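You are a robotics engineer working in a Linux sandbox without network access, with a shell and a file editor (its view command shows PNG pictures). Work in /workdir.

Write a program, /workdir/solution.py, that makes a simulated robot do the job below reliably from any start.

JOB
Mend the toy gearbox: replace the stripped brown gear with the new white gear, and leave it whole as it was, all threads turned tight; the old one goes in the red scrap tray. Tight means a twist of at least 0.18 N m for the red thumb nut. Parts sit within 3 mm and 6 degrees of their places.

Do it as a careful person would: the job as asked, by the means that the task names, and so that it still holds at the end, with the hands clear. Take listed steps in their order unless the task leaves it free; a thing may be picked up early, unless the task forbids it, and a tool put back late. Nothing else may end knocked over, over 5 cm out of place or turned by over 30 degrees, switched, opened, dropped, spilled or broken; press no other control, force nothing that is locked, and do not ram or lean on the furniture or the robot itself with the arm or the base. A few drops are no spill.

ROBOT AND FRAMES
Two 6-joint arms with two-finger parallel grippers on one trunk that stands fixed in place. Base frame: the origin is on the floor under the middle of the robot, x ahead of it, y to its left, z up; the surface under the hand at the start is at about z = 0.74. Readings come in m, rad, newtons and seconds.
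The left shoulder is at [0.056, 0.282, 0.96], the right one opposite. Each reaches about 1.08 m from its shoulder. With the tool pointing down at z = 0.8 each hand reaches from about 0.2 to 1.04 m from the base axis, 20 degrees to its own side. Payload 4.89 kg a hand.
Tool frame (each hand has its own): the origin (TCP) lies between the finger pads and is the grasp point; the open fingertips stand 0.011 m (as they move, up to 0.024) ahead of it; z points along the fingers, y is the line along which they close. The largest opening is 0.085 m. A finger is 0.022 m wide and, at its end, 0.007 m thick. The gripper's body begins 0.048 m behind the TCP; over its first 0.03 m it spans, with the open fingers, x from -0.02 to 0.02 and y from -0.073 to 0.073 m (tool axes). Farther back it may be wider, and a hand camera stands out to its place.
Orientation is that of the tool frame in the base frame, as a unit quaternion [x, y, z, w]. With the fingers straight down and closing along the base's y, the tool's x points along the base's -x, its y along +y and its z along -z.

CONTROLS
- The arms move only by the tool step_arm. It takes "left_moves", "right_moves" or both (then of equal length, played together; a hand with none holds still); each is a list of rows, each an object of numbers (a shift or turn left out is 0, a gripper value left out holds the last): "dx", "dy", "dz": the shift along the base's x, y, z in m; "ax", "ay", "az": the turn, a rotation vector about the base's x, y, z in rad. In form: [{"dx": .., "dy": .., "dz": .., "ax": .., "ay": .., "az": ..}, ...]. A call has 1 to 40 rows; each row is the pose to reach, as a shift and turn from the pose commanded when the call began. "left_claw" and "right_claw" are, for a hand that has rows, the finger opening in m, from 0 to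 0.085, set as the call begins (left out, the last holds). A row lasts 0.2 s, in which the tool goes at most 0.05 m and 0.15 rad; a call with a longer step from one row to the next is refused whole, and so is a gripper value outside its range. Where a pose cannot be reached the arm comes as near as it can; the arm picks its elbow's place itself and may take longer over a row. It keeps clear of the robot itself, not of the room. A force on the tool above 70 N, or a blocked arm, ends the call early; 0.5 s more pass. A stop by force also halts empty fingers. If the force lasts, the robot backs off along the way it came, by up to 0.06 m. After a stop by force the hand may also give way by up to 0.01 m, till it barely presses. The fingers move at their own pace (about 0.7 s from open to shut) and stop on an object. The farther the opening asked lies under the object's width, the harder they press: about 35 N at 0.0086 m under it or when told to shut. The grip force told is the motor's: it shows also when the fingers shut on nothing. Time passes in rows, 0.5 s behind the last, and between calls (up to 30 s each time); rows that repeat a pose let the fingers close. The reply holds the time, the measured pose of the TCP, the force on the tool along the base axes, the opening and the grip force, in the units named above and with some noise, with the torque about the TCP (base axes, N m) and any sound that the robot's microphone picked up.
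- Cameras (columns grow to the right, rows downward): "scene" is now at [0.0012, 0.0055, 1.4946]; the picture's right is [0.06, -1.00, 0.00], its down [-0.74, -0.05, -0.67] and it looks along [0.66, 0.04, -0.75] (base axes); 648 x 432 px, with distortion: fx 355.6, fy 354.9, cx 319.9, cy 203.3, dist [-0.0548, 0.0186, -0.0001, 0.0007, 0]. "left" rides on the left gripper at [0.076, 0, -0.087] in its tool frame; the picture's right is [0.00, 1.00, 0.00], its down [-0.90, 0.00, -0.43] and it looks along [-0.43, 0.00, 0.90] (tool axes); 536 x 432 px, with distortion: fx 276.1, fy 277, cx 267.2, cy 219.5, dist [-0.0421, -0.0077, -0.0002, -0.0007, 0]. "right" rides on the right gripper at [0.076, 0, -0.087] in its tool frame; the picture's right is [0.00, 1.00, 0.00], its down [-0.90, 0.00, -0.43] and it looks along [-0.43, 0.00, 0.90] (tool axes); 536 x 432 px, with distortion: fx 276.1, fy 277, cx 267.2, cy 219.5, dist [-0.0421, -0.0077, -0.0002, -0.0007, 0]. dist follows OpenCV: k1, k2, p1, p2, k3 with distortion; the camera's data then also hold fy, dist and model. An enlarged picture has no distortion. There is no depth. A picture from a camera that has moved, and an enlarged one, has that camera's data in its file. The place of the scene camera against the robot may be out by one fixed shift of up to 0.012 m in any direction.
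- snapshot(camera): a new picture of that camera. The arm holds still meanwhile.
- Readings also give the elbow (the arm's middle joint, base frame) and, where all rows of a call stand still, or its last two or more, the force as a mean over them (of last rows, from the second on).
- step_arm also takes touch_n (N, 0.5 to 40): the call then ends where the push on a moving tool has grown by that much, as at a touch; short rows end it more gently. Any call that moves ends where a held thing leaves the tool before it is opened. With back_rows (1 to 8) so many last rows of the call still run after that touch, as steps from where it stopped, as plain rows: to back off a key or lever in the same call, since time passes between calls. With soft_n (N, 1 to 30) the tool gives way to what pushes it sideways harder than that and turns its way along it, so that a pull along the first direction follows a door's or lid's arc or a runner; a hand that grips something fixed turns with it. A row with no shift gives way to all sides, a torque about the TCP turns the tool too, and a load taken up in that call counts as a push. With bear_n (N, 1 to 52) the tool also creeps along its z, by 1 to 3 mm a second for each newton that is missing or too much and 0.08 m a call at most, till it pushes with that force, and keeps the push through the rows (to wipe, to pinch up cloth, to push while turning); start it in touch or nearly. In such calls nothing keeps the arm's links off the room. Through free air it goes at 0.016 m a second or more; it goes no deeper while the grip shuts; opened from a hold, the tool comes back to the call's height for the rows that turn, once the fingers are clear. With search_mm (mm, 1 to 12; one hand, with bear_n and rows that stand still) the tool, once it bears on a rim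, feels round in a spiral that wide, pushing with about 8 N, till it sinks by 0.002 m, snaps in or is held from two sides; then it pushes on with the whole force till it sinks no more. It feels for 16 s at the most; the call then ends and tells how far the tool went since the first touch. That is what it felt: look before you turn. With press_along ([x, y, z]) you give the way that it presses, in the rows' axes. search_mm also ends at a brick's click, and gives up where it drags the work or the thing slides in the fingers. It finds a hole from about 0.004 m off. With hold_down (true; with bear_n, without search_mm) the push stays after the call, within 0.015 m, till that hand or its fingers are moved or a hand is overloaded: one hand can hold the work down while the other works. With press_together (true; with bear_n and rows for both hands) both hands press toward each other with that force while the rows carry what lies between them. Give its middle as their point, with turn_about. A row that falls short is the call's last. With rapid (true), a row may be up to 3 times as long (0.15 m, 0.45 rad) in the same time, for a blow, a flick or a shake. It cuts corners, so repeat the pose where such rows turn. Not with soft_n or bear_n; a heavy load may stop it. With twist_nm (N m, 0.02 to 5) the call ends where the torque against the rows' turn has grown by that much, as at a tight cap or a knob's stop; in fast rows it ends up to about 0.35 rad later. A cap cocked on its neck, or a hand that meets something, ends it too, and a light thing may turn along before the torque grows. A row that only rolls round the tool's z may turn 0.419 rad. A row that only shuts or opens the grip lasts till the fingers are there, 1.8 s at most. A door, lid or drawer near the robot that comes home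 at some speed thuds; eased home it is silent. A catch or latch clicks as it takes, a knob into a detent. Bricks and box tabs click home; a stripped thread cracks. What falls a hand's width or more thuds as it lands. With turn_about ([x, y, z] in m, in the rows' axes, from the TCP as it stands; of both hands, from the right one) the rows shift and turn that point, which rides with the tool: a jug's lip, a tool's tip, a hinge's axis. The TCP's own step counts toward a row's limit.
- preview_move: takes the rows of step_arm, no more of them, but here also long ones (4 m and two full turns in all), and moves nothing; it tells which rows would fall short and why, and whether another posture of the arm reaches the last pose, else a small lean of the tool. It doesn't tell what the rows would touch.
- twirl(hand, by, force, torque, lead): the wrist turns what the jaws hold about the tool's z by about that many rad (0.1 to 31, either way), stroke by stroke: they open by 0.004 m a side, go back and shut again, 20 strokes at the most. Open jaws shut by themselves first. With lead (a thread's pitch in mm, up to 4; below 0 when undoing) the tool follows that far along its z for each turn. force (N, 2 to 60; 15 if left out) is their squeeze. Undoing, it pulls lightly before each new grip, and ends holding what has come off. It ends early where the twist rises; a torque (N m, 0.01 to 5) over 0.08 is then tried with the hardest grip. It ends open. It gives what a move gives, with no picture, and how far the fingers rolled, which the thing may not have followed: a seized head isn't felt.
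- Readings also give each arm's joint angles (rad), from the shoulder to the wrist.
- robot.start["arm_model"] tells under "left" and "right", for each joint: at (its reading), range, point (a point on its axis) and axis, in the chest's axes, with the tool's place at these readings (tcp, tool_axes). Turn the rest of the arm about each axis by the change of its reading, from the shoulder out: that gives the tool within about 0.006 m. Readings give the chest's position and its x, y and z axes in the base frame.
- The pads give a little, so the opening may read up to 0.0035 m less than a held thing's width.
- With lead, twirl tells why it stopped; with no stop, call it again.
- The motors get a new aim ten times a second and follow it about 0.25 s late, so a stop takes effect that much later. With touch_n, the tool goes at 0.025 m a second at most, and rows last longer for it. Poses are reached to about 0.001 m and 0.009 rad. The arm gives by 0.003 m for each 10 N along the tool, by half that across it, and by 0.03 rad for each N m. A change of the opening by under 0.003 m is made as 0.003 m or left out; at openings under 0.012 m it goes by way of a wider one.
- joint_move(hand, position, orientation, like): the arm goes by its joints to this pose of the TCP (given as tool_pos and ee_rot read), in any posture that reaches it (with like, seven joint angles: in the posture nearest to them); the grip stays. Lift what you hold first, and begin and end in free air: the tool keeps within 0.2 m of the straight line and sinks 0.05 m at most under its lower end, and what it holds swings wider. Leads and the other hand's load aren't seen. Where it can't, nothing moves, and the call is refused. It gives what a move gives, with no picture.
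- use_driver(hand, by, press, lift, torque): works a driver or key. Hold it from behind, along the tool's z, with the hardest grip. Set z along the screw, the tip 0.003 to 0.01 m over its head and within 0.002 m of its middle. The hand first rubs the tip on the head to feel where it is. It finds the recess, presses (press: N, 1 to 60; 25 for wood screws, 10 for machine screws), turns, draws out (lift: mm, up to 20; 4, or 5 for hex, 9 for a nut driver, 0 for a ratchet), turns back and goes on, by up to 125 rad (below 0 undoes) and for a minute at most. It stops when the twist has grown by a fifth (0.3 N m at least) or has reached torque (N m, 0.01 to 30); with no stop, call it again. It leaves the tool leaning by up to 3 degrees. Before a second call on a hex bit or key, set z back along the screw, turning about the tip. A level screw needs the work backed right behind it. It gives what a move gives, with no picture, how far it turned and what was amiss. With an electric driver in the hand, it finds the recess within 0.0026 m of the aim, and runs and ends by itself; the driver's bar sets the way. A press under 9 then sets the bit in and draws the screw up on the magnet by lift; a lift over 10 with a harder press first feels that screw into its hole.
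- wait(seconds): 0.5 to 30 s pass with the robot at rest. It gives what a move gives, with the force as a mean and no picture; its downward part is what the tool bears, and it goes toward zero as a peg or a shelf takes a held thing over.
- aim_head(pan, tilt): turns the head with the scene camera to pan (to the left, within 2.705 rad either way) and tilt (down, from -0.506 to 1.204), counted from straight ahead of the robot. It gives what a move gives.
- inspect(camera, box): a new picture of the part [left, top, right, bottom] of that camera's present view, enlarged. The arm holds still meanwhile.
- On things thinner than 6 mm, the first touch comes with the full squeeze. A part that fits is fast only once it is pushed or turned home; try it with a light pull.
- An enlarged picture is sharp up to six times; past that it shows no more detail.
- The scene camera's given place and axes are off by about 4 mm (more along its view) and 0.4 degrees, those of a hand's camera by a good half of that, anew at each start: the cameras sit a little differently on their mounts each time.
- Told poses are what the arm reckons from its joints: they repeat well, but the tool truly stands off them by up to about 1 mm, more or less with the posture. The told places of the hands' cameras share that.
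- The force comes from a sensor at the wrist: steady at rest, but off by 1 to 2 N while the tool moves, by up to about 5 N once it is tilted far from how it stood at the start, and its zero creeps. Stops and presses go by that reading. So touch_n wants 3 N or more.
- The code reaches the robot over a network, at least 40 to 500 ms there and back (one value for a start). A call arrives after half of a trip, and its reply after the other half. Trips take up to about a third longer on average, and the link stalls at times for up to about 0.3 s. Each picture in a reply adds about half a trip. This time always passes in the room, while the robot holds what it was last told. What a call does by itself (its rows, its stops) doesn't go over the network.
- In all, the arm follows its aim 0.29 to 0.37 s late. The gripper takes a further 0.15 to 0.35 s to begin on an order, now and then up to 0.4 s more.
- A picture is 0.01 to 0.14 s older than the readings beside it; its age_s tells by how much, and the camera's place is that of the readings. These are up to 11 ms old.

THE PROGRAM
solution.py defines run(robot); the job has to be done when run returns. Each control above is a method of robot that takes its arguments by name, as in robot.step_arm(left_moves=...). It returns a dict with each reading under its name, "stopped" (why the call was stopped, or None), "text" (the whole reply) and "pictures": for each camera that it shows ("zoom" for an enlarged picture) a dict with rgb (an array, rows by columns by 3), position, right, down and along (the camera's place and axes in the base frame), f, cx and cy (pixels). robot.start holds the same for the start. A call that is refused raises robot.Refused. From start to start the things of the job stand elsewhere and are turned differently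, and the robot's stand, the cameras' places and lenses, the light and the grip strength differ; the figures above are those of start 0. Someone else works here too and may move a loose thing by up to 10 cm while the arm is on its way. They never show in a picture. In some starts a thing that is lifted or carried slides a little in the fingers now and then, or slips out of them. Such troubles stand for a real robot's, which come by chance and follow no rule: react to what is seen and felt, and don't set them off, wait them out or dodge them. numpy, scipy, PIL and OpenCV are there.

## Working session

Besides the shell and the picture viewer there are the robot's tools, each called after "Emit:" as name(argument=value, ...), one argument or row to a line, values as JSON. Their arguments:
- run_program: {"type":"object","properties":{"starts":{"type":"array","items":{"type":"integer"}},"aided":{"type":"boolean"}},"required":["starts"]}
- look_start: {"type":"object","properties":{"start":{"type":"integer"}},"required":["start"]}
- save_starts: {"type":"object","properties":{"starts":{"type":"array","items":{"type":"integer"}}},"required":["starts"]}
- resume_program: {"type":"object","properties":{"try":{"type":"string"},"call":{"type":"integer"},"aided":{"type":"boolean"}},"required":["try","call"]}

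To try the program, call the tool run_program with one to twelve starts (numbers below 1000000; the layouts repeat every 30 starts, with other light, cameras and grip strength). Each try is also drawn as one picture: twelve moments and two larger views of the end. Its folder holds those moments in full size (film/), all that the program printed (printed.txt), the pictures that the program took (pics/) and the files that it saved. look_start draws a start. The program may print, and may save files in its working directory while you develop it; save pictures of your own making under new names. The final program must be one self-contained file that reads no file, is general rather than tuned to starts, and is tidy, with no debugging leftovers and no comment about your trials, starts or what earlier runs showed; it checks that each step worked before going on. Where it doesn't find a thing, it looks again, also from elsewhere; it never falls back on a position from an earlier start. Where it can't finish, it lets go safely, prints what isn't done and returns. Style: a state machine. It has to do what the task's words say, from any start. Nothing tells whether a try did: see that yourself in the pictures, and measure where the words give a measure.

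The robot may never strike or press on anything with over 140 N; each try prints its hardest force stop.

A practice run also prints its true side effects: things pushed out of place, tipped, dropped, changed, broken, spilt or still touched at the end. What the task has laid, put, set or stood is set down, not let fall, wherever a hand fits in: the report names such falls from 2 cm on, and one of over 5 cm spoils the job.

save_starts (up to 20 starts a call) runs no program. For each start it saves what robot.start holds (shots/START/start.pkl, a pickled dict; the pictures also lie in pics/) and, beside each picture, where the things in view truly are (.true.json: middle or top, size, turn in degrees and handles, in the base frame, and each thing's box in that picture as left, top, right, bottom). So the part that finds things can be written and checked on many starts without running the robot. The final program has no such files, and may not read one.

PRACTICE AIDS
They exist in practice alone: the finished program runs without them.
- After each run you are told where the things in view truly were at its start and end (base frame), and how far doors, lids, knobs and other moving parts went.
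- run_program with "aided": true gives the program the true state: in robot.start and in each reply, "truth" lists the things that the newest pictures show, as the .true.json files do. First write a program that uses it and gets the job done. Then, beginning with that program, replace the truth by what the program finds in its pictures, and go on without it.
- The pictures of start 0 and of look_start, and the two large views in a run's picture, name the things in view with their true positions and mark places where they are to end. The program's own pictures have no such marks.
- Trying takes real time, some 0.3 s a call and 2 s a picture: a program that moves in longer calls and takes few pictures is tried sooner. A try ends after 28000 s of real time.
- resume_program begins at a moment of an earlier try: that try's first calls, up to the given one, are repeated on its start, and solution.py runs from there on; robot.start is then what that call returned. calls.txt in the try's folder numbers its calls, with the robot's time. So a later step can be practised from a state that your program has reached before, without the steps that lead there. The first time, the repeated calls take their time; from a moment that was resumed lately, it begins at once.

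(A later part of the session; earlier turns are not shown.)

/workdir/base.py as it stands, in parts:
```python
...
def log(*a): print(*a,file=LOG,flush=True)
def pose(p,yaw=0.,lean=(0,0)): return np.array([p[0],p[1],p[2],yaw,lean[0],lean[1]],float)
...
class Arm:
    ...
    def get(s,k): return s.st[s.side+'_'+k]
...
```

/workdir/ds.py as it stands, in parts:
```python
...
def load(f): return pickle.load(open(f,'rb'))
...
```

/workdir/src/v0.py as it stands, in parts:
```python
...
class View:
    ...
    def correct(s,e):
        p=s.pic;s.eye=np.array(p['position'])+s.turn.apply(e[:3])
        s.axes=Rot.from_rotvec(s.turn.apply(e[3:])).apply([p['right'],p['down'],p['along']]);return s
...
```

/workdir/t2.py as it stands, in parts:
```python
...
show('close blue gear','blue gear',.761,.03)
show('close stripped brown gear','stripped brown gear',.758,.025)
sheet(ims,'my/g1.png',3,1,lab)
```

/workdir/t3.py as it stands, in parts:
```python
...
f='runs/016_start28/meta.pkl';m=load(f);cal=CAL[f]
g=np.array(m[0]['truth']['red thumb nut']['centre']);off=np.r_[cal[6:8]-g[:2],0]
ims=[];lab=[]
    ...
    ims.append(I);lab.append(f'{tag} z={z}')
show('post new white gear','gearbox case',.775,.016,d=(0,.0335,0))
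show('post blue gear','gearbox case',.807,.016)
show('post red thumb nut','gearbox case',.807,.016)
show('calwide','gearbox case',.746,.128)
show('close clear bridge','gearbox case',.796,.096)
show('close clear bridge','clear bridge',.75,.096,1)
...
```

View /workdir/my/g1.png

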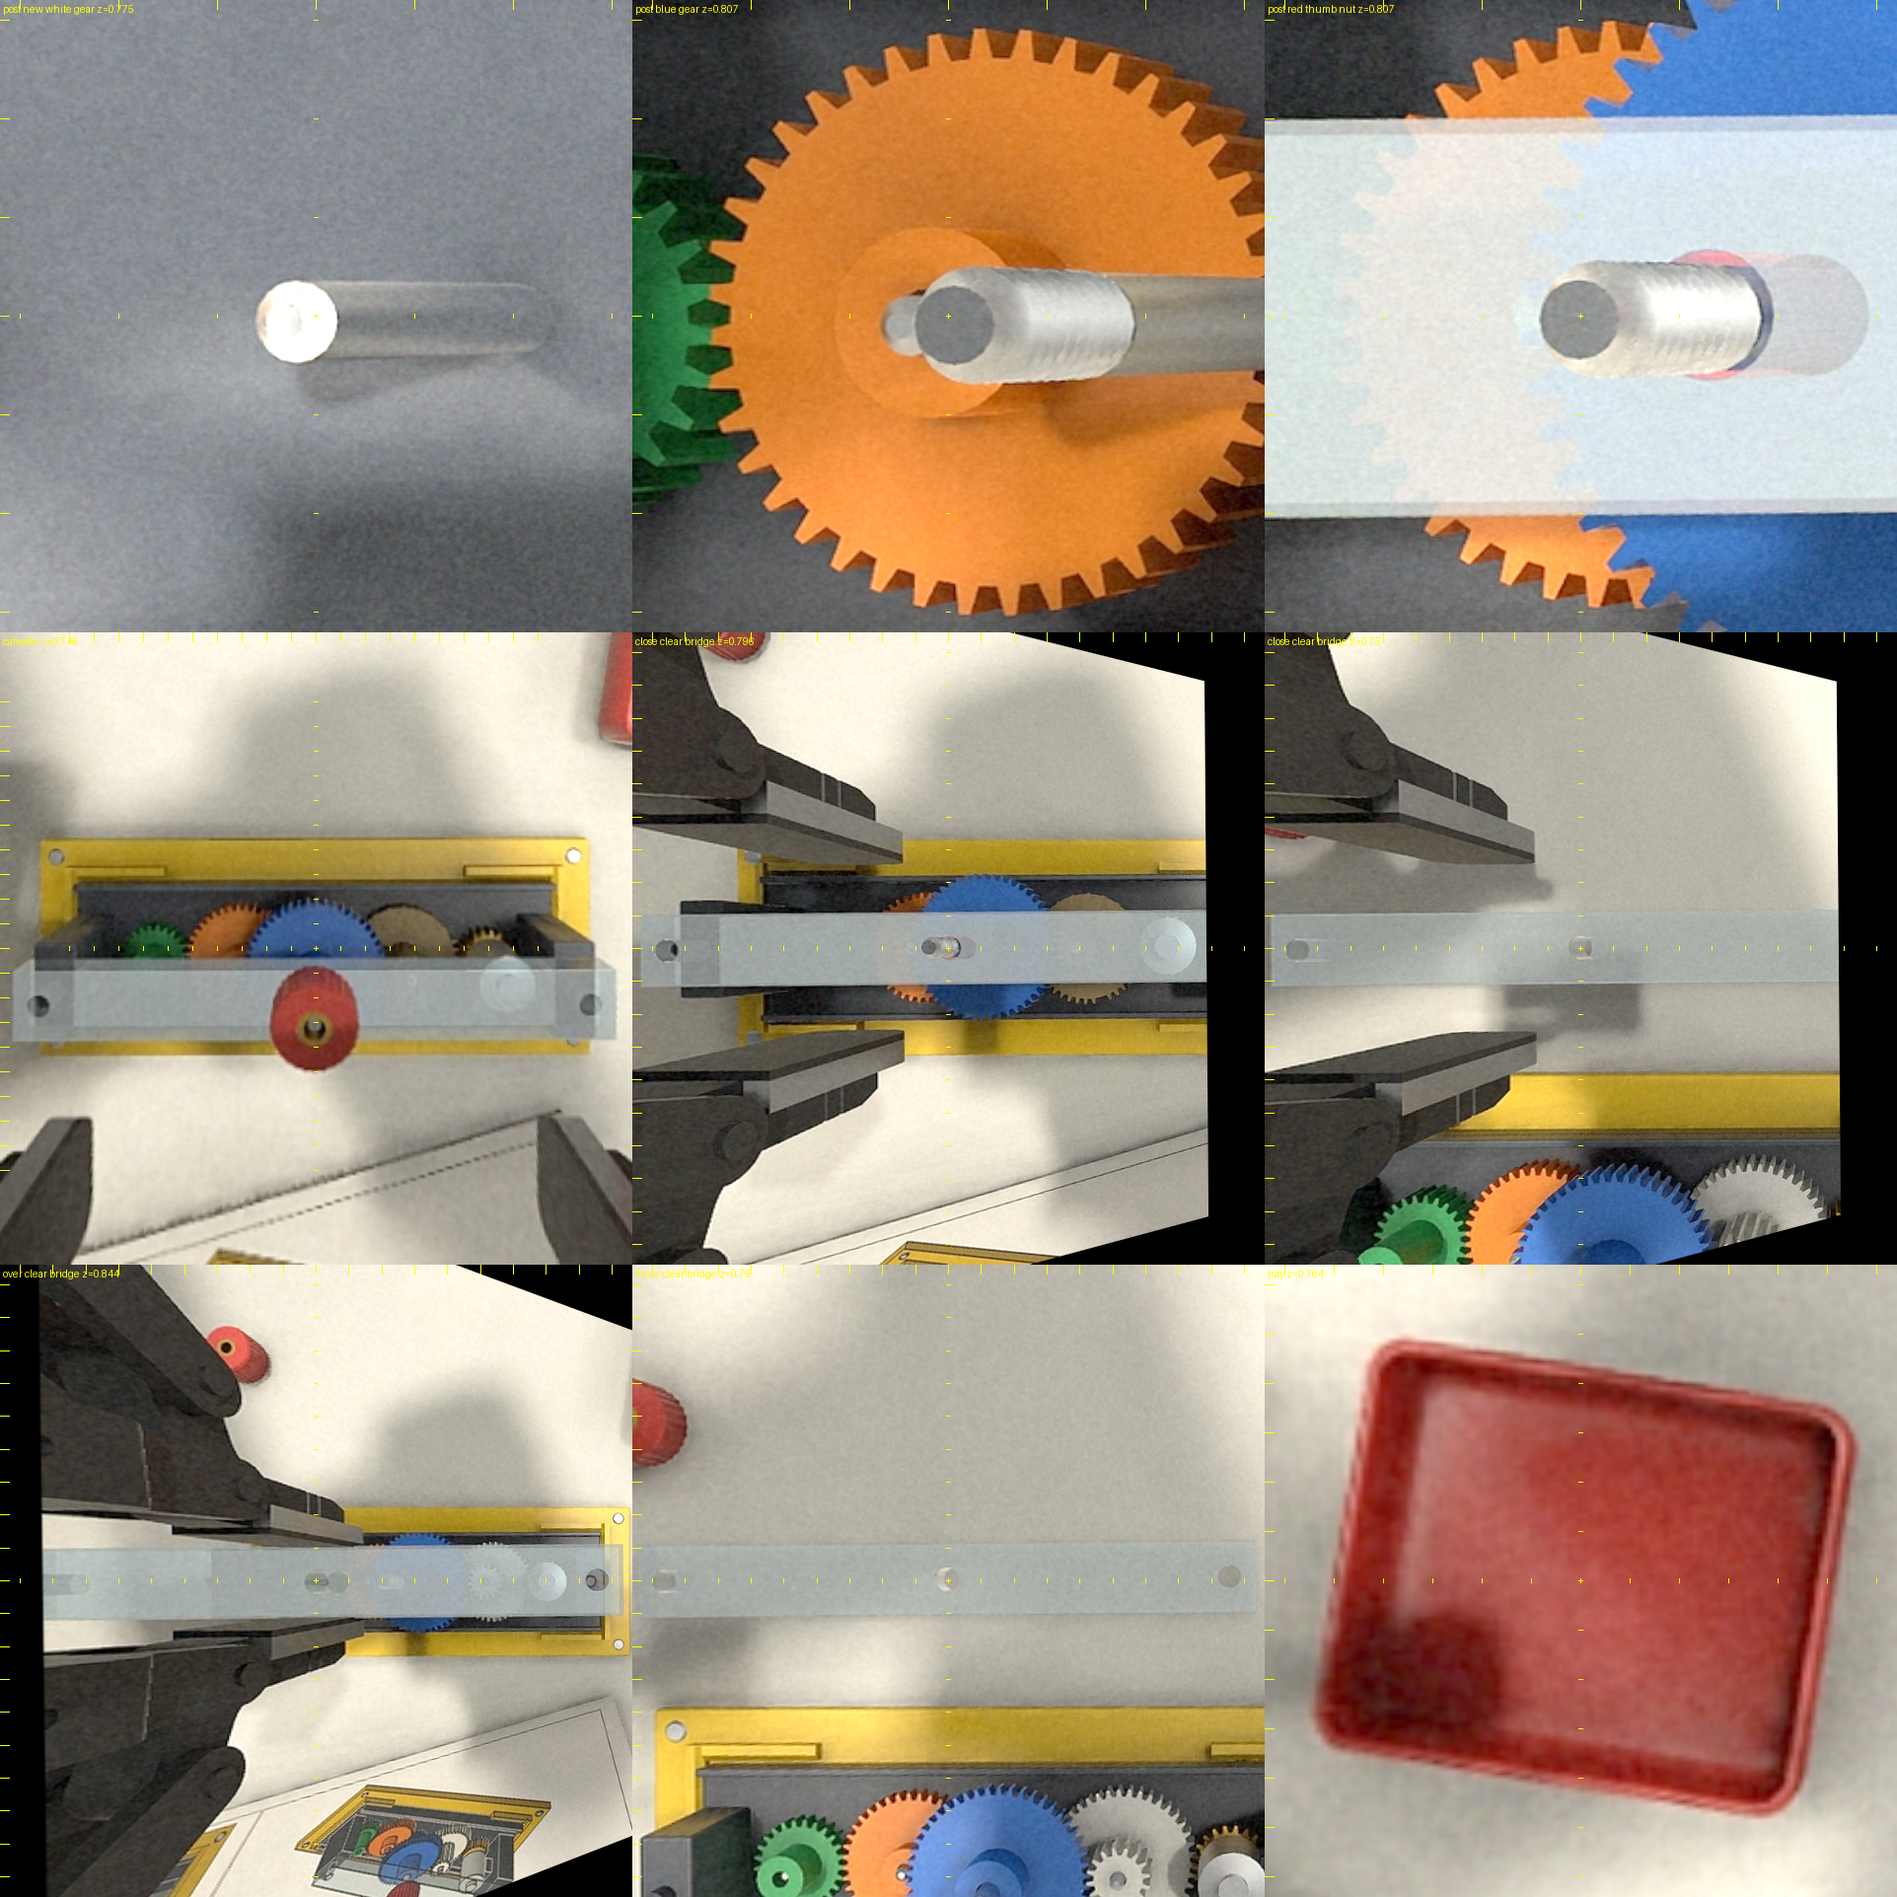

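```bash
cd /workdir; cat > src/v1.py <<'E'
import cv2
import numpy as np
from scipy import ndimage
from scipy.optimize import least_squares
from scipy.signal import fftconvolve
from scipy.spatial.transform import Rotation as Rot

PI = np.pi
MM = 1e-3
UP = np.array([0.0, 0.0, 1.0])
DOWN=Rot.from_quat([0,1,0,0])
def rot(q): return Rot.from_rotvec([q[4],q[5],0])*Rot.from_rotvec([0,0,q[3]])*DOWN

class Pose:
    """A place and a turn; `a * b` is b seen from the frame in which a is given."""

    def __init__(self, at, turn=Rot.identity()):
        self.at, self.turn = np.array(at, float), turn

    def __mul__(self, other):
        return Pose(self.apply(other.at), self.turn * other.turn)

    def apply(self, points):
        return self.at + self.turn.apply(points)

    def inverse(self):
        return Pose(-self.turn.inv().apply(self.at), self.turn.inv())

    def nudged(self, shift, twist=(0, 0, 0)):
        return Pose(self.at + shift, Rot.from_rotvec(twist) * self.turn)

    @property
    def axis(self):
        return self.turn.apply(UP)

    @property
    def tilt(self):
        return np.arccos(np.clip(self.axis[2], -1, 1))

    @property
    def yaw(self):
        x = self.turn.apply([1, 0, 0])
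        return np.arctan2(x[1], x[0])


def level(at, yaw=0.0):
    return Pose(at, Rot.from_rotvec(UP * yaw))


def outline(points, tangents, z, weight, sharp=1):
    """Rows of x, y, z, tangent x, tangent y, weight, and whether the edge lies exactly there."""
    n = len(points)
    return np.c_[points.real * MM, points.imag * MM, np.full(n, z * MM),
                 tangents.real, tangents.imag, np.full(n, weight / n), np.full(n, sharp)]


def circle(radius, z, weight, centre=0):
    out = np.exp(2j * PI * np.linspace(0, 1, int(24 + 6 * radius), endpoint=False))
    return outline(centre + radius * out, 1j * out, z, weight)


def teeth(root, tip, z, weight):
    out = np.exp(2j * PI * np.linspace(0, 1, int(12 * tip), endpoint=False))
    flanks = outline(out * np.resize([0.7 * root + 0.3 * tip, 0.3 * root + 0.7 * tip], len(out)), out, z, weight, 0)
    return np.r_[circle(root, z, weight), circle(tip, z, 0.6 * weight), flanks]


def rectangle(length, width, z, weight):
    s = np.linspace(-0.45, 0.45, 60)
    sides = [outline(length * s + 0.5j * k * width, np.ones(60), z, weight / 3) for k in (-1, 1)]
    ends = [outline(0.5 * k * length + 1j * width * s[::3], np.full(20, 1j), z, weight / 6) for k in (-1, 1)]
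    return np.vstack(sides + ends)


def edge_field(rgb):
    """A complex picture: its size tells how clear an edge is, its angle is twice the normal's."""
    logs = np.log(cv2.GaussianBlur(rgb, (0, 0), 1.0) + 12)
    grey = logs.mean(2, keepdims=True)
    planes = np.dstack([grey, logs - grey])
    slope = cv2.Sobel(planes, cv2.CV_32F, 1, 0) + 1j * cv2.Sobel(planes, cv2.CV_32F, 0, 1)
    power = (np.abs(slope) ** 2).sum(2).astype(np.float32)
    grain = 4 * np.median(power[power > 0]) if power.any() else 1.0
    return (slope ** 2).sum(2) / (cv2.GaussianBlur(power, (0, 0), 2.0) + grain)


def sample(image, pixels):
    u, v = np.float32(pixels.real), np.float32(pixels.imag)
    if np.iscomplexobj(image):
        return sample(np.float32(image.real), pixels) + 1j * sample(np.float32(image.imag), pixels)
    return cv2.remap(image, u, v, cv2.INTER_LINEAR)


class View:
    """A picture and the place of its camera; pixels are complex numbers, column + 1j * row."""

    def __init__(self, picture, mount=Rot.identity(), error=np.zeros(6)):
        self.picture, self.mount = picture, mount
        self.rgb = np.float32(picture['rgb'])
        self.edges = edge_field(self.rgb)
        self.correct(error)

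    def correct(self, error):
        p = self.picture
        self.eye = np.array(p['position']) + self.mount.apply(error[:3])
        self.axes = Rot.from_rotvec(self.mount.apply(error[3:])).apply([p['right'], p['down'], p['along']])

    def pixels(self, points):
        p = self.picture
        local = (points - self.eye) @ self.axes.T
        depth = np.maximum(local[..., 2], MM)
        x, y = local[..., 0] / depth, local[..., 1] / depth
        if p.get('dist') is not None:
            k1, k2, p1, p2, k3 = p['dist']
            r = np.minimum(x * x + y * y, 2.0)
            gain = 1 + r * (k1 + r * (k2 + r * k3))
            x, y = (x * gain + 2 * p1 * x * y + p2 * (r + 2 * x * x),
                    y * gain + 2 * p2 * x * y + p1 * (r + 2 * y * y))
        return p['cx'] + p['f'] * x + 1j * (p['cy'] + p.get('fy', p['f']) * y)

    def pixel_size(self, point):
        return max((point - self.eye) @ self.axes[2], MM) / self.picture['f']

    def shows(self, pixels):
        rows, columns = self.rgb.shape[:2]
        return (pixels.real > 2) & (pixels.real < columns - 3) & (pixels.imag > 2) & (pixels.imag < rows - 3)

    def plan(self, plane, cells, step):
        """The picture as it would lie on a plane (columns along its x), and where it covers it."""
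        line = np.arange(-cells, cells + 1) * step
        x, y = plane.turn.apply([[1, 0, 0], [0, 1, 0]])
        pixels = self.pixels(plane.at + line[None, :, None] * x + line[:, None, None] * y)
        blur = max(0.4 * step / self.pixel_size(plane.at), 0.3)
        image = cv2.remap(cv2.GaussianBlur(self.rgb, (0, 0), blur), np.float32(pixels.real),
                          np.float32(pixels.imag), cv2.INTER_LINEAR, borderMode=cv2.BORDER_REPLICATE)
        return image, self.shows(pixels)

    def trace(self, shape, pose):
        """The pixels of a shape's edge points and their normals."""
        points = pose.apply(shape[:, :3])
        pixels = self.pixels(points)
        along = self.pixels(points + 1e-4 * pose.turn.apply(np.c_[shape[:, 3:5], 0 * shape[:, 2]])) - pixels
        return pixels, 1j * along / (np.abs(along) + 1e-12)

    def match(self, shape, pose):
        pixels, normals = self.trace(shape, pose)
        agree = (sample(self.edges, pixels[None])[0] * normals.conj() ** 2).real
        return np.average(np.clip(agree, -1, 1), weights=shape[:, 5])


def scan(view, shape, pose, span, step, yaws=(0.0,)):
    """How well a shape fits when slid by up to `span` in its own plane: one map for each yaw."""
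    size = int(np.hypot(shape[:, 0], shape[:, 1]).max() / step) + 2
    cells = int(span / step) + size
    maps = np.zeros((len(yaws),) + (2 * (cells - size) + 1,) * 2)
    for z in np.unique(shape[:, 2]):
        rows = shape[shape[:, 2] == z]
        image, covered = view.plan(pose * Pose(z * UP), cells, step)
        field = edge_field(image) * covered
        field /= np.maximum(1, np.abs(field))
        for k, yaw in enumerate(yaws):
            spin = np.exp(1j * yaw)
            where = size * (1 + 1j) - (rows[:, 0] + 1j * rows[:, 1]) * spin / step
            stencil = np.zeros((2 * size + 1,) * 2, complex)
            np.add.at(stencil, (np.int32(where.imag.round()), np.int32(where.real.round())),
                      -rows[:, 5] * (spin * (rows[:, 3] + 1j * rows[:, 4])).conj() ** 2)
            maps[k] += fftconvolve(field, stencil, 'valid').real
    return maps / shape[:, 5].sum()


def peak(maps, pose, step, yaws=(0.0,)):
    k, row, column = np.unravel_index(maps.argmax(), maps.shape)
    middle = maps.shape[1] // 2
    return maps.max(), pose * level([(column - middle) * step, (row - middle) * step, 0], yaws[k])


def fit(views, shape, guess, spread, window=0.6 * MM):
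    """Draws a shape onto the nearest edges; `spread` is how far each of its six freedoms may give."""
    rows = shape[shape[:, 6] > 0]
    steps = np.linspace(-2.5, 2.5, 21)
    change, spread = np.zeros(6), np.array(spread) + 1e-7
    def posed(c):
        return guess.nudged(c[:3], c[3:])
    for width in np.geomspace(window, 0.15 * MM, 10):
        matrix, vector = np.diag(spread ** -2), -change * spread ** -2
        for view in views:
            pixels, normals = view.trace(rows, posed(change))
            reach = max(width / view.pixel_size(guess.at), 1.2)
            found = sample(view.edges, pixels[:, None] + normals[:, None] * steps * reach)
            pull = np.maximum((found * normals.conj()[:, None] ** 2).real, 0) ** 3 * np.exp(-steps ** 2 / 2)
            total = pull.sum(1) + 1e-9
            offset = pull @ steps / total * reach
            trust = 60 * rows[:, 5] / rows[:, 5].sum() * total / (total + 1.0) / (0.3 * reach) ** 2
            slopes = np.array([((view.pixels(posed(change + d).apply(rows[:, :3])) - pixels)
                                * normals.conj()).real / 1e-5 for d in 1e-5 * np.eye(6)])
            matrix += slopes * trust @ slopes.T
            vector += slopes * trust @ offset
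        change += np.linalg.solve(matrix, vector)
    return np.mean([view.match(shape, posed(change)) for view in views]), posed(change)


GEAR = np.r_[teeth(19.8, 22, 6, 1), teeth(6.8, 9, 22, 0.5), circle(2.3, 22, 1)]
SHAPES = {
    'red thumb nut': np.r_[circle(5, 14, 1), circle(3.1, 14, 0.5), circle(12.8, 14, 1)],
    'clear bridge': np.vstack([rectangle(186, 22, 10, 2)] + [circle(3.4, 10, 0.4, x) for x in (-85, 0, 85)]),
    'blue gear': np.r_[teeth(22.8, 25, 21, 1), circle(9, 33, 0.6), circle(3.3, 33, 0.7)],
    'new white gear': GEAR, 'stripped brown gear': GEAR}
E
cat > t4.py <<'E'
import sys,time;sys.path.insert(0,'src')
from v1 import *; from ds import *
import collections
np.set_printoptions(precision=2,suppress=True,linewidth=160)
CAL=pickle.load(open('cal.pkl','rb'))
R=collections.defaultdict(list);OFF=collections.defaultdict(list)
for f in RUNS:
    m=load(f);cal=CAL[f]
    g=np.array(m[0]['truth']['red thumb nut']['centre']);off=np.r_[cal[6:8]-g[:2],0]
    for x in m:
        kind,_,name=x['tag'].partition(' ')
        if kind not in('findz','close') or name not in SHAPES: continue
        t=x['truth'][name]
        if t['tilt']>3: continue
        v=View(x['pic'],rot(x['q']),cal[:6]);sh=SHAPES[name]
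        c=np.array(t['centre'])+off;c[2]=t['foot_top_z'][0]
        p=level(c,np.radians(t['yaw']) if 'bridge' in name else 0)
        st=.4e-3
        s0,p0=peak(scan(v,sh,p,.015,st),p,st)
        s1,p1=fit([v],sh,p0,[.002,.002,.002,0,0,.02 if 'bridge' in name else 0])
        R[x['tag']].append(np.r_[s0,s1,(p0.at-c)[:2]*1e3,(p1.at-c)*1e3])
        # radial offsets
        rows=sh[sh[:,6]>0];key=np.round(np.hypot(rows[:,0],rows[:,1])*1e3,1)
        if 'bridge' not in name:
          for r in np.unique(key):
            sub=rows[key==r];ds=np.arange(-.5,.51,.05);sc=[]
            for d in ds:
                s2=sub.copy();s2[:,:2]*=(r+d)/r;px,n=v.trace(s2,p1);sc.append((sample(v.edges,px[None])[0]*n.conj()**2).real.mean())
            OFF[name,r].append([ds[np.argmax(sc)],max(sc)])
for k,v in R.items():
    v=np.array(v);print(k,len(v));print('  mean',v.mean(0),'\n  sd  ',v.std(0),'\n  min ',v.min(0),'\n  max ',v.max(0))
for k,v in OFF.items(): print(k,np.median(v,0),np.std(v,0))
E
time python3 t4.py
```

```text
close clear bridge 19
  mean [ 0.52  0.62 -0.06 -1.01 -0.07  0.55  1.64] 
  sd   [0.06 0.04 0.3  0.56 0.24 0.58 0.52] 
  min  [ 0.38  0.54 -0.4  -2.   -0.51 -1.12  0.55] 
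  max  [0.61 0.7  0.4  0.   0.33 1.3  2.4 ]
close blue gear 19
  mean [ 0.21  0.25  0.13 -3.24  0.05 -1.24  4.07] 
  sd   [0.05 0.12 0.39 3.22 0.38 3.68 1.18] 
  min  [ 0.15  0.13 -0.4  -7.2  -0.49 -5.66  2.18] 
  max  [0.29 0.4  0.8  1.2  0.75 3.35 5.95]
close stripped brown gear 9
  mean [ 0.21  0.19 -0.13 -1.24 -0.24  0.14  2.12] 
  sd   [0.02 0.05 0.33 0.4  0.23 0.33 0.35] 
  min  [ 0.18  0.12 -0.4  -1.6  -0.56 -0.67  1.73] 
  max  [ 0.25  0.25  0.4  -0.4   0.13  0.45  2.9 ]
findz new white gear 8
  mean [ 0.37  0.45  0.15 -0.6   0.17 -0.25  1.3 ] 
  sd   [0.01 0.02 0.49 0.66 0.45 0.54 0.26] 
  min  [ 0.36  0.43 -0.4  -1.6  -0.4  -1.03  0.8 ] 
  max  [0.38 0.48 1.2  0.8  1.1  0.91 1.6 ]
close new white gear 8
  mean [ 0.32  0.36  0.25 -0.5   0.13 -0.33  0.54] 
  sd   [0.02 0.02 0.28 0.33 0.31 0.32 0.32] 
  min  [ 0.3   0.32  0.   -0.8  -0.51 -0.78 -0.06] 
  max  [0.34 0.39 0.8  0.   0.61 0.17 0.97]
findz blue gear 9
  mean [ 0.28  0.45 -0.   -0.27 -0.25  2.26  8.62] 
  sd   [0.01 0.02 0.42 0.6  0.44 0.51 0.29] 
  min  [ 0.27  0.42 -0.8  -1.2  -0.97  1.57  8.14] 
  max  [0.3  0.47 0.4  0.8  0.39 3.07 9.14]
findz clear bridge 8
  mean [ 0.54  0.81 -0.45  0.45 -0.2   0.62  3.47] 
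  sd   [0.06 0.04 0.37 0.51 0.32 0.56 0.43] 
  min  [ 0.45  0.72 -0.8  -0.4  -0.65 -0.1   2.53] 
  max  [0.63 0.85 0.4  1.2  0.29 1.62 4.04]
findz red thumb nut 8
  mean [ 0.96  0.98 -0.   -0.15  0.06 -0.53 -1.53] 
  sd   [0.01 0.01 0.4  0.44 0.45 0.4  0.27] 
  min  [ 0.95  0.98 -0.8  -1.2  -0.79 -1.31 -1.92] 
  max  [ 0.98  0.99  0.4   0.4   0.6  -0.09 -1.16]
close red thumb nut 8
  mean [ 0.94  0.79 -0.05  0.15 -0.07 -1.36 -2.65] 
  sd   [0.02 0.04 0.24 0.44 0.32 1.01 2.15] 
  min  [ 0.9   0.72 -0.4  -0.8  -0.54 -3.37 -7.24] 
  max  [ 0.96  0.84  0.4   0.8   0.41 -0.2  -1.03]
('blue gear', np.float64(3.3)) [-0.15  1.85] [0.09 0.46]
('blue gear', np.float64(9.0)) [-0.25  1.05] [0.16 0.61]
('blue gear', np.float64(22.8)) [0.2  0.48] [0.2  0.23]
('blue gear', np.float64(25.0)) [0.1 0.3] [0.17 0.1 ]
('stripped brown gear', np.float64(2.3)) [-0.1   0.59] [0.26 0.21]
('stripped brown gear', np.float64(6.8)) [0.5  0.08] [0.08 0.07]
('stripped brown gear', np.float64(9.0)) [0.5  0.02] [0.31 0.03]
('stripped brown gear', np.float64(19.8)) [-0.05  0.63] [0.18 0.21]
('stripped brown gear', np.float64(22.0)) [-0.15  0.12] [0.21 0.05]
('new white gear', np.float64(2.3)) [-0.08  1.96] [0.04 0.12]
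('new white gear', np.float64(6.8)) [-0.03  0.52] [0.03 0.11]
('new white gear', np.float64(9.0)) [-0.    0.16] [0.06 0.07]
('new white gear', np.float64(19.8)) [-0.05  0.31] [0.08 0.11]
('new white gear', np.float64(22.0)) [0.22 0.14] [0.14 0.06]
('red thumb nut', np.float64(3.1)) [0.05 1.74] [0.07 0.19]
('red thumb nut', np.float64(5.0)) [0.1  1.69] [0.06 0.21]
('red thumb nut', np.float64(12.8)) [-0.05  1.39] [0.19 0.3 ]
real	0m7.898s
user	0m7.695s
sys	0m0.392s
```

```bash
cd /workdir; cat > t5.py <<'E'
import sys,time;sys.path.insert(0,'src')
from v1 import *; from ds import *
import collections
np.set_printoptions(precision=2,suppress=True,linewidth=160)
CAL=pickle.load(open('cal.pkl','rb'))
H={'new white gear':circle(2.25,22,1),'blue gear':circle(3.2,33,1),'red thumb nut':circle(5,14,1),'clear bridge':SHAPES['clear bridge']}
rs=np.arange(1.5,27,.05);zs=np.arange(-1,35,.25)
M=collections.defaultdict(lambda:0);Z=collections.defaultdict(list)
for f in RUNS:
    m=load(f);cal=CAL[f]
    g=np.array(m[0]['truth']['red thumb nut']['centre']);off=np.r_[cal[6:8]-g[:2],0]
    for i,x in enumerate(m[:-1]):
        kind,_,name=x['tag'].partition(' ')
        if kind!='findz' or name not in H or m[i+1]['tag']!='close '+name: continue
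        t=x['truth'][name]
        if t['centre']!=m[i+1]['truth'][name]['centre']:continue
        vs=[View(y['pic'],rot(y['q']),cal[:6]) for y in (x,m[i+1])];sh=H[name]
        c=np.array(t['centre'])+off;c[2]=t['foot_top_z'][0]
        p=level(c,np.radians(t['yaw']) if 'bridge' in name else 0)
        st=.2e-3
        s0,p0=peak(scan(vs[1],sh,p,.003,st),p,st)
        s1,p1=fit(vs,sh,p0,[.002,.002,.004,0,0,.02 if 'bridge' in name else 0],1e-3)
        Z[name].append((p1.at-c)*1e3)
        if 'bridge' in name:
            for lab,mk,rr in (('len',lambda r:rectangle(r,22,10,1)[120:],np.arange(184,190,.2)),('wid',lambda r:rectangle(186,r,10,1)[:120],np.arange(20,24,.1)),('hx',lambda r:np.r_[circle(3.4,10,1,r),circle(3.4,10,1,-r)],np.arange(83,87,.1)),('hr',lambda r:np.r_[circle(r,10,1,85),circle(r,10,1,-85)],np.arange(3,4,.05)),('h0',lambda r:circle(r,10,1),np.arange(3,4,.05))):
                sc=[vs[0].match(mk(r),p1) for r in rr];print(lab,'%.2f %.2f'%(rr[np.argmax(sc)],max(sc)),end=' | ')
            print();continue
        a=np.exp(2j*PI*np.arange(200)/200)
        for v in vs:
            S=[]
            for z in zs:
                P=p1.at+np.stack([rs[:,None]*a.real,rs[:,None]*a.imag,np.full((len(rs),200),z)],-1)*1e-3
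                px=v.pixels(P);n=np.roll(px,-1,1)-np.roll(px,1,1);n=1j*n/abs(n)
                S.append((sample(v.edges,px)*n.conj()**2).real.mean(1))
            M[name]=M[name]+np.array(S)
for n,v in Z.items(): print(n,np.mean(v,0),np.std(v,0))
for n,S in M.items():
    pk=np.argwhere((S==ndimage.maximum_filter(S,(9,11)))&(S>1.5))
    print(n,[(round(rs[j],2),zs[i],round(S[i,j]/2/len(Z[n]),2)) for i,j in sorted(pk,key=lambda k:-S[tuple(k)])[:12]])
E
time python3 t5.py | sed 's/np.float64//g;s/np.float32//g'
```

```text
len 186.60 0.84 | wid 22.10 0.87 | hx 85.60 0.61 | hr 3.10 0.56 | h0 3.60 0.91 | 
len 186.60 0.98 | wid 22.60 0.87 | hx 85.30 0.38 | hr 3.15 0.38 | h0 3.00 0.67 | 
len 186.80 0.95 | wid 22.40 0.93 | hx 85.50 0.54 | hr 3.00 0.47 | h0 3.55 0.79 | 
len 186.80 0.99 | wid 22.30 0.97 | hx 85.40 0.56 | hr 3.60 0.54 | h0 3.50 0.70 | 
len 186.40 1.00 | wid 22.10 0.99 | hx 85.60 0.52 | hr 3.00 0.49 | h0 3.60 0.87 | 
len 186.80 0.90 | wid 22.40 0.81 | hx 84.80 0.42 | hr 3.10 0.47 | h0 3.65 0.72 | 
len 186.80 0.91 | wid 22.40 0.90 | hx 85.50 0.60 | hr 3.10 0.54 | h0 3.70 0.67 | 
len 186.60 0.61 | wid 21.60 0.78 | hx 85.50 0.75 | hr 3.25 0.68 | h0 3.70 0.63 | 
new white gear [ 0.2  -0.72 -0.54] [0.29 0.92 1.66]
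blue gear [-0.22 -0.29 -0.41] [0.38 1.05 1.84]
clear bridge [-0.21  0.58  1.84] [0.18 0.53 0.22]
red thumb nut [ 0.   -0.28 -0.22] [0.29 0.66 1.27]
new white gear [((2.25), (22.0), (1.71)), ((6.8), (22.0), (0.42)), ((19.9), (6.75), (0.37)), ((7.9), (2.0), (0.34)), ((8.4), (5.25), (0.32)), ((8.8), (6.5), (0.32)), ((7.65), (-1.0), (0.29)), ((6.6), (-1.0), (0.24)), ((23.55), (4.75), (0.2)), ((3.9), (15.75), (0.18)), ((2.6), (12.75), (0.18)), ((11.5), (13.5), (0.16))]
blue gear [((3.25), (33.0), (1.79)), ((9.05), (32.75), (1.13)), ((9.15), (21.5), (0.46)), ((10.5), (28.0), (0.33)), ((23.75), (21.0), (0.33)), ((11.15), (25.75), (0.3)), ((7.3), (25.25), (0.29)), ((6.4), (21.75), (0.27)), ((10.25), (19.75), (0.26)), ((8.15), (16.0), (0.25)), ((11.7), (28.0), (0.24)), ((8.7), (13.75), (0.24))]
red thumb nut [((3.15), (14.0), (1.56)), ((5.05), (14.0), (1.52)), ((12.75), (12.75), (1.19)), ((12.0), (14.0), (0.9)), ((12.65), (0.25), (0.61)), ((3.85), (11.25), (0.6)), ((3.65), (16.75), (0.56)), ((14.1), (8.25), (0.45)), ((13.45), (17.25), (0.45)), ((14.7), (6.25), (0.43)), ((2.45), (3.0), (0.4)), ((12.95), (18.75), (0.4))]
real	0m34.426s
user	0m35.857s
sys	0m3.911s
```

```bash
cd /workdir; sed -i 's/^        s1,p1=fit(vs,sh,p0,.*/        vs=vs[1:] if "bridge" not in name else vs[:1]; s1,p1=fit(vs,sh,p0,[.002,.002,0,0,0,.02 if "bridge" in name else 0],1e-3)/; s/(S>1.5)/(S>.7)/; s#/2/len#/len#' t5.py; python3 t5.py | sed 's/np.float64//g;s/np.float32//g'
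cat > t6.py <<'E'
import sys,time;sys.path.insert(0,'src')
from v1 import *; from ds import *
CAL=pickle.load(open('cal.pkl','rb'))
f='runs/016_start28/meta.pkl';m=load(f);cal=CAL[f];ims=[]
for tag,name,zz,r0 in (('findz new white gear','new white gear',(6,22),2.25),('findz blue gear','blue gear',(21,33),3.25)):
    x=[x for x in m if x['tag']==tag][0];v=View(x['pic'],rot(x['q']),cal[:6]);t=x['truth'][name]
    p=level([*t['centre'][:2],.74]);sh=circle(r0,zz[1],1);_,p=peak(scan(v,sh,p,.003,2e-4),p,2e-4);_,p=fit([v],sh,p,[.002,.002,0,0,0,0])
    for z,rr in ((zz[0],np.arange(18,28,.05)),(zz[1],np.arange(5,10,.05))):
        a=np.exp(2j*PI*np.arange(1800)/1800)
        P=p.at+np.stack([rr[:,None]*a.real,rr[:,None]*a.imag,np.full((len(rr),1800),z)],-1)*1e-3
        I=sample(v.rgb,v.pixels(P));ims.append(I*255/I.max())
        F=abs(np.fft.rfft(I.mean(2),axis=1)).sum(0);print(name,z,np.argmax(F[10:])+10)
Image.fromarray(np.vstack(ims).astype(np.uint8)).save('my/g1.png')
E
python3 t6.py
```

```text
len 187.40 0.68 | wid 22.30 0.87 | hx 86.00 0.56 | hr 3.00 0.48 | h0 3.60 0.78 | 
len 189.00 0.92 | wid 22.80 0.94 | hx 86.30 0.38 | hr 3.95 0.20 | h0 3.65 0.73 | 
len 187.80 0.87 | wid 22.40 0.92 | hx 86.10 0.51 | hr 3.00 0.46 | h0 3.55 0.72 | 
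len 189.40 0.78 | wid 22.70 0.97 | hx 86.90 0.42 | hr 3.90 0.25 | h0 3.90 0.46 | 
len 187.80 0.99 | wid 22.40 0.99 | hx 86.10 0.50 | hr 3.00 0.44 | h0 3.65 0.80 | 
len 187.60 0.92 | wid 22.20 0.90 | hx 85.10 0.48 | hr 3.00 0.57 | h0 3.65 0.76 | 
len 187.60 0.81 | wid 22.40 0.91 | hx 85.90 0.56 | hr 3.35 0.43 | h0 3.65 0.62 | 
len 187.20 0.49 | wid 21.50 0.80 | hx 85.70 0.61 | hr 3.25 0.54 | h0 3.70 0.54 | 
new white gear [ 0.24 -0.41  0.  ] [0.26 0.39 0.  ]
blue gear [-0.19 -0.05  0.  ] [0.32 0.38 0.  ]
clear bridge [-0.19 -0.02  0.  ] [0.33 0.96 0.  ]
red thumb nut [-0.04 -0.15  0.  ] [0.28 0.39 0.  ]
new white gear [((2.25), (22.0), (2.05)), ((19.85), (7.0), (0.57)), ((6.8), (22.0), (0.53)), ((7.55), (3.25), (0.46)), ((8.5), (6.0), (0.41)), ((6.55), (0.75), (0.37)), ((6.95), (1.25), (0.36)), ((5.95), (-0.25), (0.34)), ((4.7), (17.25), (0.29)), ((4.4), (26.5), (0.28)), ((4.7), (1.75), (0.23)), ((22.1), (7.0), (0.23))]
blue gear [((3.25), (33.0), (1.95)), ((9.0), (33.0), (1.03)), ((1.9), (30.0), (0.65)), ((23.85), (20.75), (0.53)), ((9.15), (21.5), (0.51)), ((6.4), (26.75), (0.39)), ((25.9), (21.0), (0.37)), ((3.3), (20.0), (0.3)), ((25.95), (17.0), (0.28)), ((26.05), (15.5), (0.27)), ((7.5), (29.25), (0.26)), ((9.15), (26.25), (0.25))]
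red thumb nut [((3.15), (14.0), (2.1)), ((5.05), (14.0), (1.7)), ((12.7), (12.75), (1.32)), ((12.0), (14.0), (1.2)), ((4.15), (12.0), (0.95)), ((4.05), (16.0), (0.91)), ((12.65), (0.5), (0.69)), ((13.0), (1.75), (0.67)), ((2.0), (16.25), (0.59)), ((15.4), (8.0), (0.54)), ((1.9), (11.25), (0.49)), ((8.1), (20.75), (0.47))]
new white gear 6 42
new white gear 22 16
blue gear 21 49
blue gear 33 10
```

View /workdir/my/g1.png

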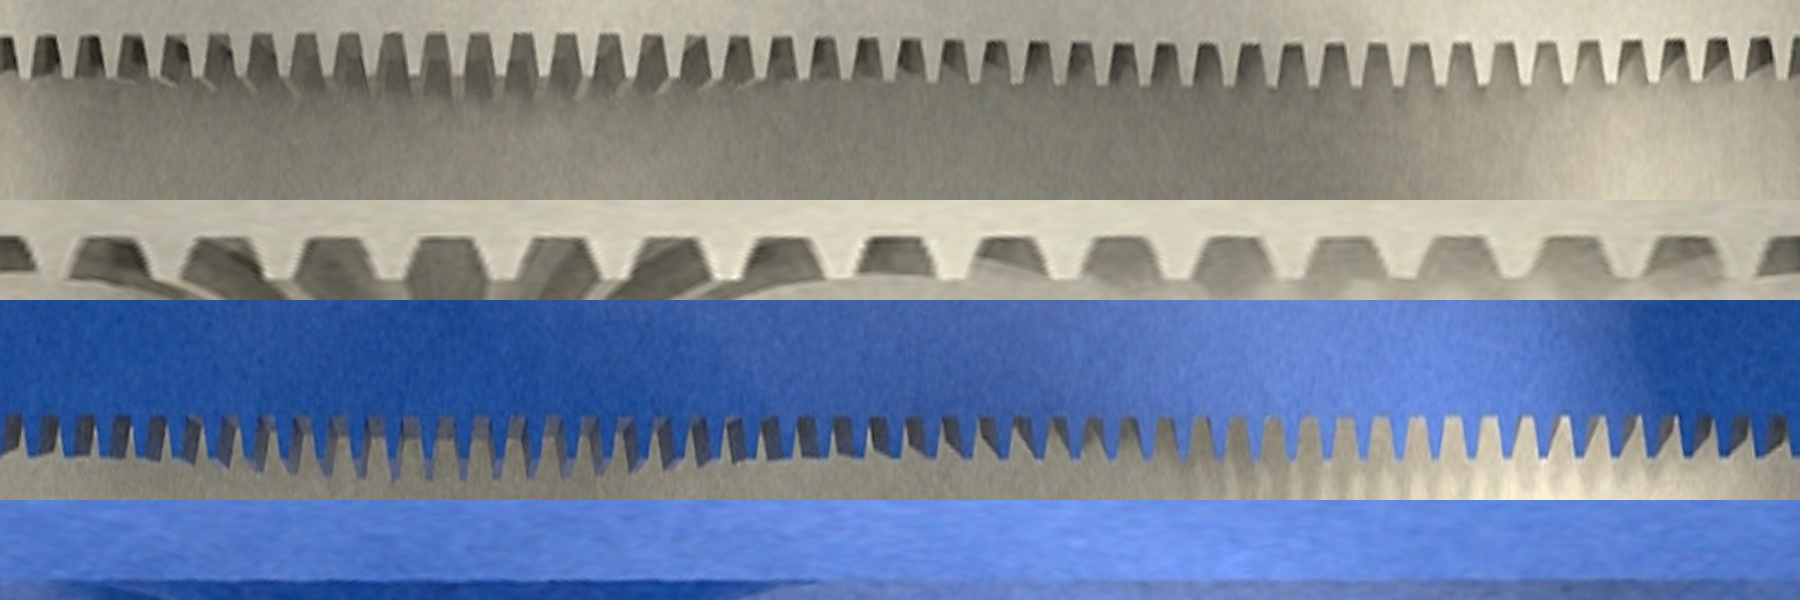

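```bash
cd /workdir; python3 - <<'E'
s=open('src/v1.py').read()
s=s[:s.index('GEAR = np.r_')]+'''GEAR = np.r_[teeth(19.8, 22, 7, 1), teeth(6.8, 9, 22, 0.5), circle(2.25, 22, 0.7)]
SHAPES = {
    'red thumb nut': np.r_[circle(5.05, 14, 1), circle(3.15, 14, 0.6), circle(12, 14, 0.5), circle(12.7, 12.8, 0.5)],
    'clear bridge': np.vstack([rectangle(188, 22, 10, 2), circle(3.6, 10, 0.4)] + [circle(3.2, 10, 0.3, x) for x in (-86, 86)]),
    'blue gear': np.r_[teeth(23.8, 26, 21, 1), circle(9, 33, 0.5), circle(3.25, 33, 0.7)],
    'new white gear': GEAR, 'stripped brown gear': GEAR}
'''
open('src/v1.py','w').write(s)
E
python3 t4.py | grep -v np.float
cat > t7.py <<'E'
import sys,time;sys.path.insert(0,'src')
from v1 import *; from ds import *
import collections
np.set_printoptions(precision=2,suppress=True,linewidth=160)
CAL=pickle.load(open('cal.pkl','rb'))
R=collections.defaultdict(list)
for f in RUNS:
    m=load(f);cal=CAL[f];prev={}
    g=np.array(m[0]['truth']['red thumb nut']['centre']);off=np.r_[cal[6:8]-g[:2],0]
    for x in m:
        kind,_,name=x['tag'].partition(' ')
        if name=='nut':name='red thumb nut'
        if kind not in('grip','lift','carried','over','above','off','seated') or name not in SHAPES or x['w']<.01: continue
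        t=x['truth'][name]
        v=View(x['pic'],rot(x['q']),cal[:6]);sh=SHAPES[name];q=x['q']
        c=np.array(t['centre'])+off;c[2]=t['foot_top_z'][0]
        tip={'red thumb nut':.0025,'clear bridge':.002,'blue gear':.0225}.get(name,.0095)
        st=.3e-3
        cand=[]
        for dz in np.arange(-6,3,1.)*1e-3:
            p=level(q[:3]+[0,0,dz-.0238-tip],q[3]);cand.append(peak(scan(v,sh,p,.006,st),p,st))
        s0,p0=max(cand,key=lambda k:k[0])
        s1,p1=fit([v],sh,p0,[.002,.002,.002,.02,.02,.02 if 'bridge' in name else 0])
        rel=Pose(q[:3],rot(q)).inverse()*p1
        d=(rel.at-prev[name])*1e3 if kind in('above',) and name in prev else np.zeros(3);prev[name]=rel.at
        R[name].append(np.r_[s0,s1,(p1.at-c)*1e3,np.degrees(p1.tilt)-t['tilt'],d])
        e=R[name][-1]
        if abs(e[2:5]).max()>1.5 or abs(e[5])>2 or abs(d).max()>.3:print(f[5:16],x['tag'],e,t['tilt'])
for k,v in R.items():
    v=np.array(v);print(k,len(v));print('  mean',v.mean(0),'\n  sd  ',v.std(0),'\n  min ',v.min(0),'\n  max ',v.max(0))
E
time python3 t7.py
```

```text
close clear bridge 19
  mean [ 0.59  0.65 -0.06 -0.21 -0.07  0.16  0.5 ] 
  sd   [0.05 0.03 0.27 0.42 0.25 0.46 0.46] 
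  min  [ 0.47  0.59 -0.4  -0.8  -0.47 -0.89 -0.51] 
  max  [0.68 0.71 0.4  0.4  0.34 0.81 1.17]
close blue gear 19
  mean [ 0.37  0.45 -0.02 -0.04 -0.03  0.03  0.11] 
  sd   [0.05 0.06 0.3  0.36 0.33 0.33 0.36] 
  min  [ 0.3   0.34 -0.4  -0.8  -0.56 -0.64 -0.37] 
  max  [0.44 0.54 0.8  0.4  0.64 0.53 0.89]
close stripped brown gear 9
  mean [ 0.18  0.26 -0.22 -0.18 -0.25  0.55  1.22] 
  sd   [0.01 0.01 0.2  0.2  0.21 0.19 0.27] 
  min  [ 0.16  0.24 -0.4  -0.4  -0.55  0.29  0.97] 
  max  [0.2  0.28 0.   0.   0.06 0.96 1.67]
findz new white gear 8
  mean [ 0.34  0.43  0.15 -0.45  0.18 -0.29  0.89] 
  sd   [0.   0.02 0.49 0.55 0.45 0.54 0.28] 
  min  [ 0.34  0.41 -0.4  -1.2  -0.41 -1.09  0.34] 
  max  [0.35 0.45 1.2  0.8  1.11 0.85 1.23]
close new white gear 8
  mean [ 0.32  0.4   0.15 -0.4   0.1  -0.24  0.55] 
  sd   [0.02 0.02 0.34 0.45 0.34 0.37 0.27] 
  min  [ 0.27  0.37 -0.4  -0.8  -0.57 -0.78  0.11] 
  max  [0.34 0.43 0.8  0.4  0.6  0.42 0.94]
findz blue gear 9
  mean [ 0.47  0.57 -0.31 -0.18 -0.24 -0.25 -0.39] 
  sd   [0.01 0.   0.49 0.57 0.5  0.55 0.39] 
  min  [ 0.46  0.56 -1.2  -0.8  -1.05 -0.99 -0.89] 
  max  [0.48 0.58 0.4  0.8  0.57 0.63 0.32]
findz clear bridge 8
  mean [ 0.74  0.81 -0.25 -0.25 -0.21 -0.17  0.5 ] 
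  sd   [0.08 0.04 0.34 0.6  0.34 0.56 0.42] 
  min  [ 0.55  0.74 -0.8  -1.2  -0.7  -0.88 -0.37] 
  max  [0.85 0.88 0.4  0.8  0.32 0.87 1.13]
findz red thumb nut 8
  mean [ 0.92  0.94  0.1  -0.3   0.07  0.3   2.24] 
  sd   [0.01 0.03 0.48 0.48 0.44 0.41 0.28] 
  min  [ 0.89  0.88 -0.8  -1.2  -0.76 -0.51  1.83] 
  max  [0.94 0.96 0.8  0.4  0.57 0.82 2.76]
close red thumb nut 8
  mean [ 0.95  0.94 -0.1  -0.05 -0.06 -0.13  0.05] 
  sd   [0.01 0.02 0.26 0.37 0.28 0.34 0.29] 
  min  [ 0.93  0.92 -0.4  -0.8  -0.53 -0.8  -0.44] 
  max  [0.97 0.96 0.4  0.4  0.39 0.29 0.37]
014_start1/ lift stripped brown gear [ 0.24  0.25 -0.25  0.3   1.58  0.21  0.    0.    0.  ] 0
014_start1/ above blue gear [ 0.38  0.41  0.17 -0.    0.02  0.8   0.12  0.37 -0.22] 0
014_start1/ over clear bridge [ 0.66  0.74 -0.03  0.2  -0.42  2.13  0.    0.    0.  ] 0
014_start1/ above clear bridge [ 0.68  0.75 -0.46  0.34  0.35  0.26 -0.09 -0.29 -0.36] 0
014_start1/ above red thumb nut [ 0.87  0.92 -0.3   0.03 -0.3   0.36 -0.06 -0.39  0.3 ] 0
016_start3/ lift stripped brown gear [ 0.24  0.23 -0.14  0.56  1.53  1.06  0.    0.    0.  ] 0
016_start3/ above new white gear [ 0.23  0.28 -0.24  0.28  1.08  0.19 -0.38 -0.27 -0.61] 0
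016_start3/ above clear bridge [ 0.64  0.72  0.26  0.21  0.3   0.42  0.41 -0.08  0.13] 0
016_start4/ above blue gear [ 0.37  0.39  0.13 -0.25  0.43  0.27  0.02  0.32  0.08] 0
016_start4/ above clear bridge [ 0.61  0.68 -0.38 -0.6   0.38  0.9   0.14 -0.   -0.64] 0
016_start4/ above red thumb nut [ 0.9   0.92 -0.3  -0.61  0.05  0.54  0.11 -0.3   0.22] 0
014_start5/ carried stripped brown gear [  0.11   0.06  -0.34  -0.26   5.53 -22.65   0.     0.     0.  ] 24
014_start5/ above new white gear [ 0.25  0.26  0.17  0.5   1.39  0.21 -0.14  0.02 -0.36] 0
014_start5/ above clear bridge [ 0.63  0.7  -0.1   0.11  0.23  0.98  0.29 -0.51  1.06] 0
014_start5/ above red thumb nut [0.9  0.93 0.24 0.02 1.14 0.24 0.39 0.32 0.1 ] 0
016_start6/ above new white gear [ 0.24  0.29  0.13 -0.15  1.05 -0.06  0.22  0.43  0.04] 1
016_start6/ above red thumb nut [ 0.88  0.93 -0.43  0.31 -0.09  0.25 -0.45 -0.19  0.18] 0
016_start7/ above new white gear [ 0.23  0.26  0.15  0.23  0.21  0.38  0.71 -0.09  0.22] 0
016_start7/ above blue gear [ 0.38  0.41 -0.21 -0.32 -0.38  0.12  0.54 -0.17  0.42] 0
016_start19 carried stripped brown gear [ 0.18  0.23  0.94  0.48  1.48 -3.56  0.    0.    0.  ] 7
016_start19 above new white gear [ 0.24  0.26  0.09  0.39  0.61  0.42  0.11 -0.06 -0.65] 0
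016_start28 above new white gear [ 0.25  0.27  0.38  0.11  0.4   0.45 -0.02 -0.04  0.66] 0
016_start28 above blue gear [ 0.37  0.4   0.29 -0.21 -0.65  0.39  0.42  0.03 -0.14] 0
016_start28 above clear bridge [ 0.61  0.71 -0.49 -0.42 -0.82  0.96  0.01 -0.86 -0.62] 0
016_start28 above red thumb nut [ 0.88  0.91 -0.4  -0.58 -0.36  0.42  0.41 -0.1   0.73] 0
red thumb nut 78
  mean [ 0.89  0.93 -0.07 -0.17  0.13  0.17  0.01 -0.01  0.02] 
  sd   [0.03 0.02 0.27 0.37 0.45 0.39 0.09 0.08 0.1 ] 
  min  [ 0.79  0.88 -0.75 -0.99 -0.85 -0.7  -0.45 -0.39 -0.23] 
  max  [0.94 0.98 0.6  1.06 1.14 1.05 0.41 0.32 0.73]
clear bridge 72
  mean [ 0.61  0.68 -0.1  -0.1  -0.03  0.65  0.01 -0.03 -0.01] 
  sd   [0.08 0.05 0.3  0.38 0.45 0.5  0.06 0.12 0.17] 
  min  [ 0.4   0.51 -0.7  -1.06 -1.05  0.07 -0.09 -0.86 -0.64] 
  max  [0.72 0.78 0.57 0.9  1.16 2.13 0.41 0.   1.06]
blue gear 69
  mean [ 0.33  0.36  0.01 -0.25  0.    0.34  0.02 -0.    0.01] 
  sd   [0.08 0.07 0.32 0.35 0.38 0.28 0.09 0.08 0.07] 
  min  [ 0.16  0.21 -0.67 -1.06 -0.75 -0.66 -0.14 -0.26 -0.22] 
  max  [0.4  0.43 0.7  0.59 0.97 1.   0.54 0.37 0.42]
stripped brown gear 25
  mean [ 0.2   0.21 -0.11  0.41  1.1  -0.67  0.    0.    0.  ] 
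  sd   [0.05 0.05 0.36 0.3  1.   4.56 0.   0.   0.  ] 
  min  [  0.11   0.06  -0.86  -0.26   0.03 -22.65   0.     0.     0.  ] 
  max  [0.26 0.28 0.94 1.05 5.53 1.06 0.   0.   0.  ]
new white gear 40
  mean [ 0.2   0.24 -0.08  0.25  0.58  0.46  0.02  0.01 -0.02] 
  sd   [0.05 0.04 0.34 0.34 0.38 0.4  0.14 0.1  0.19] 
  min  [ 0.1   0.15 -0.8  -0.36 -0.24 -0.34 -0.38 -0.27 -0.65] 
  max  [0.25 0.29 0.45 0.95 1.39 1.86 0.71 0.43 0.66]
real	2m20.889s
user	2m12.716s
sys	0m7.509s
```

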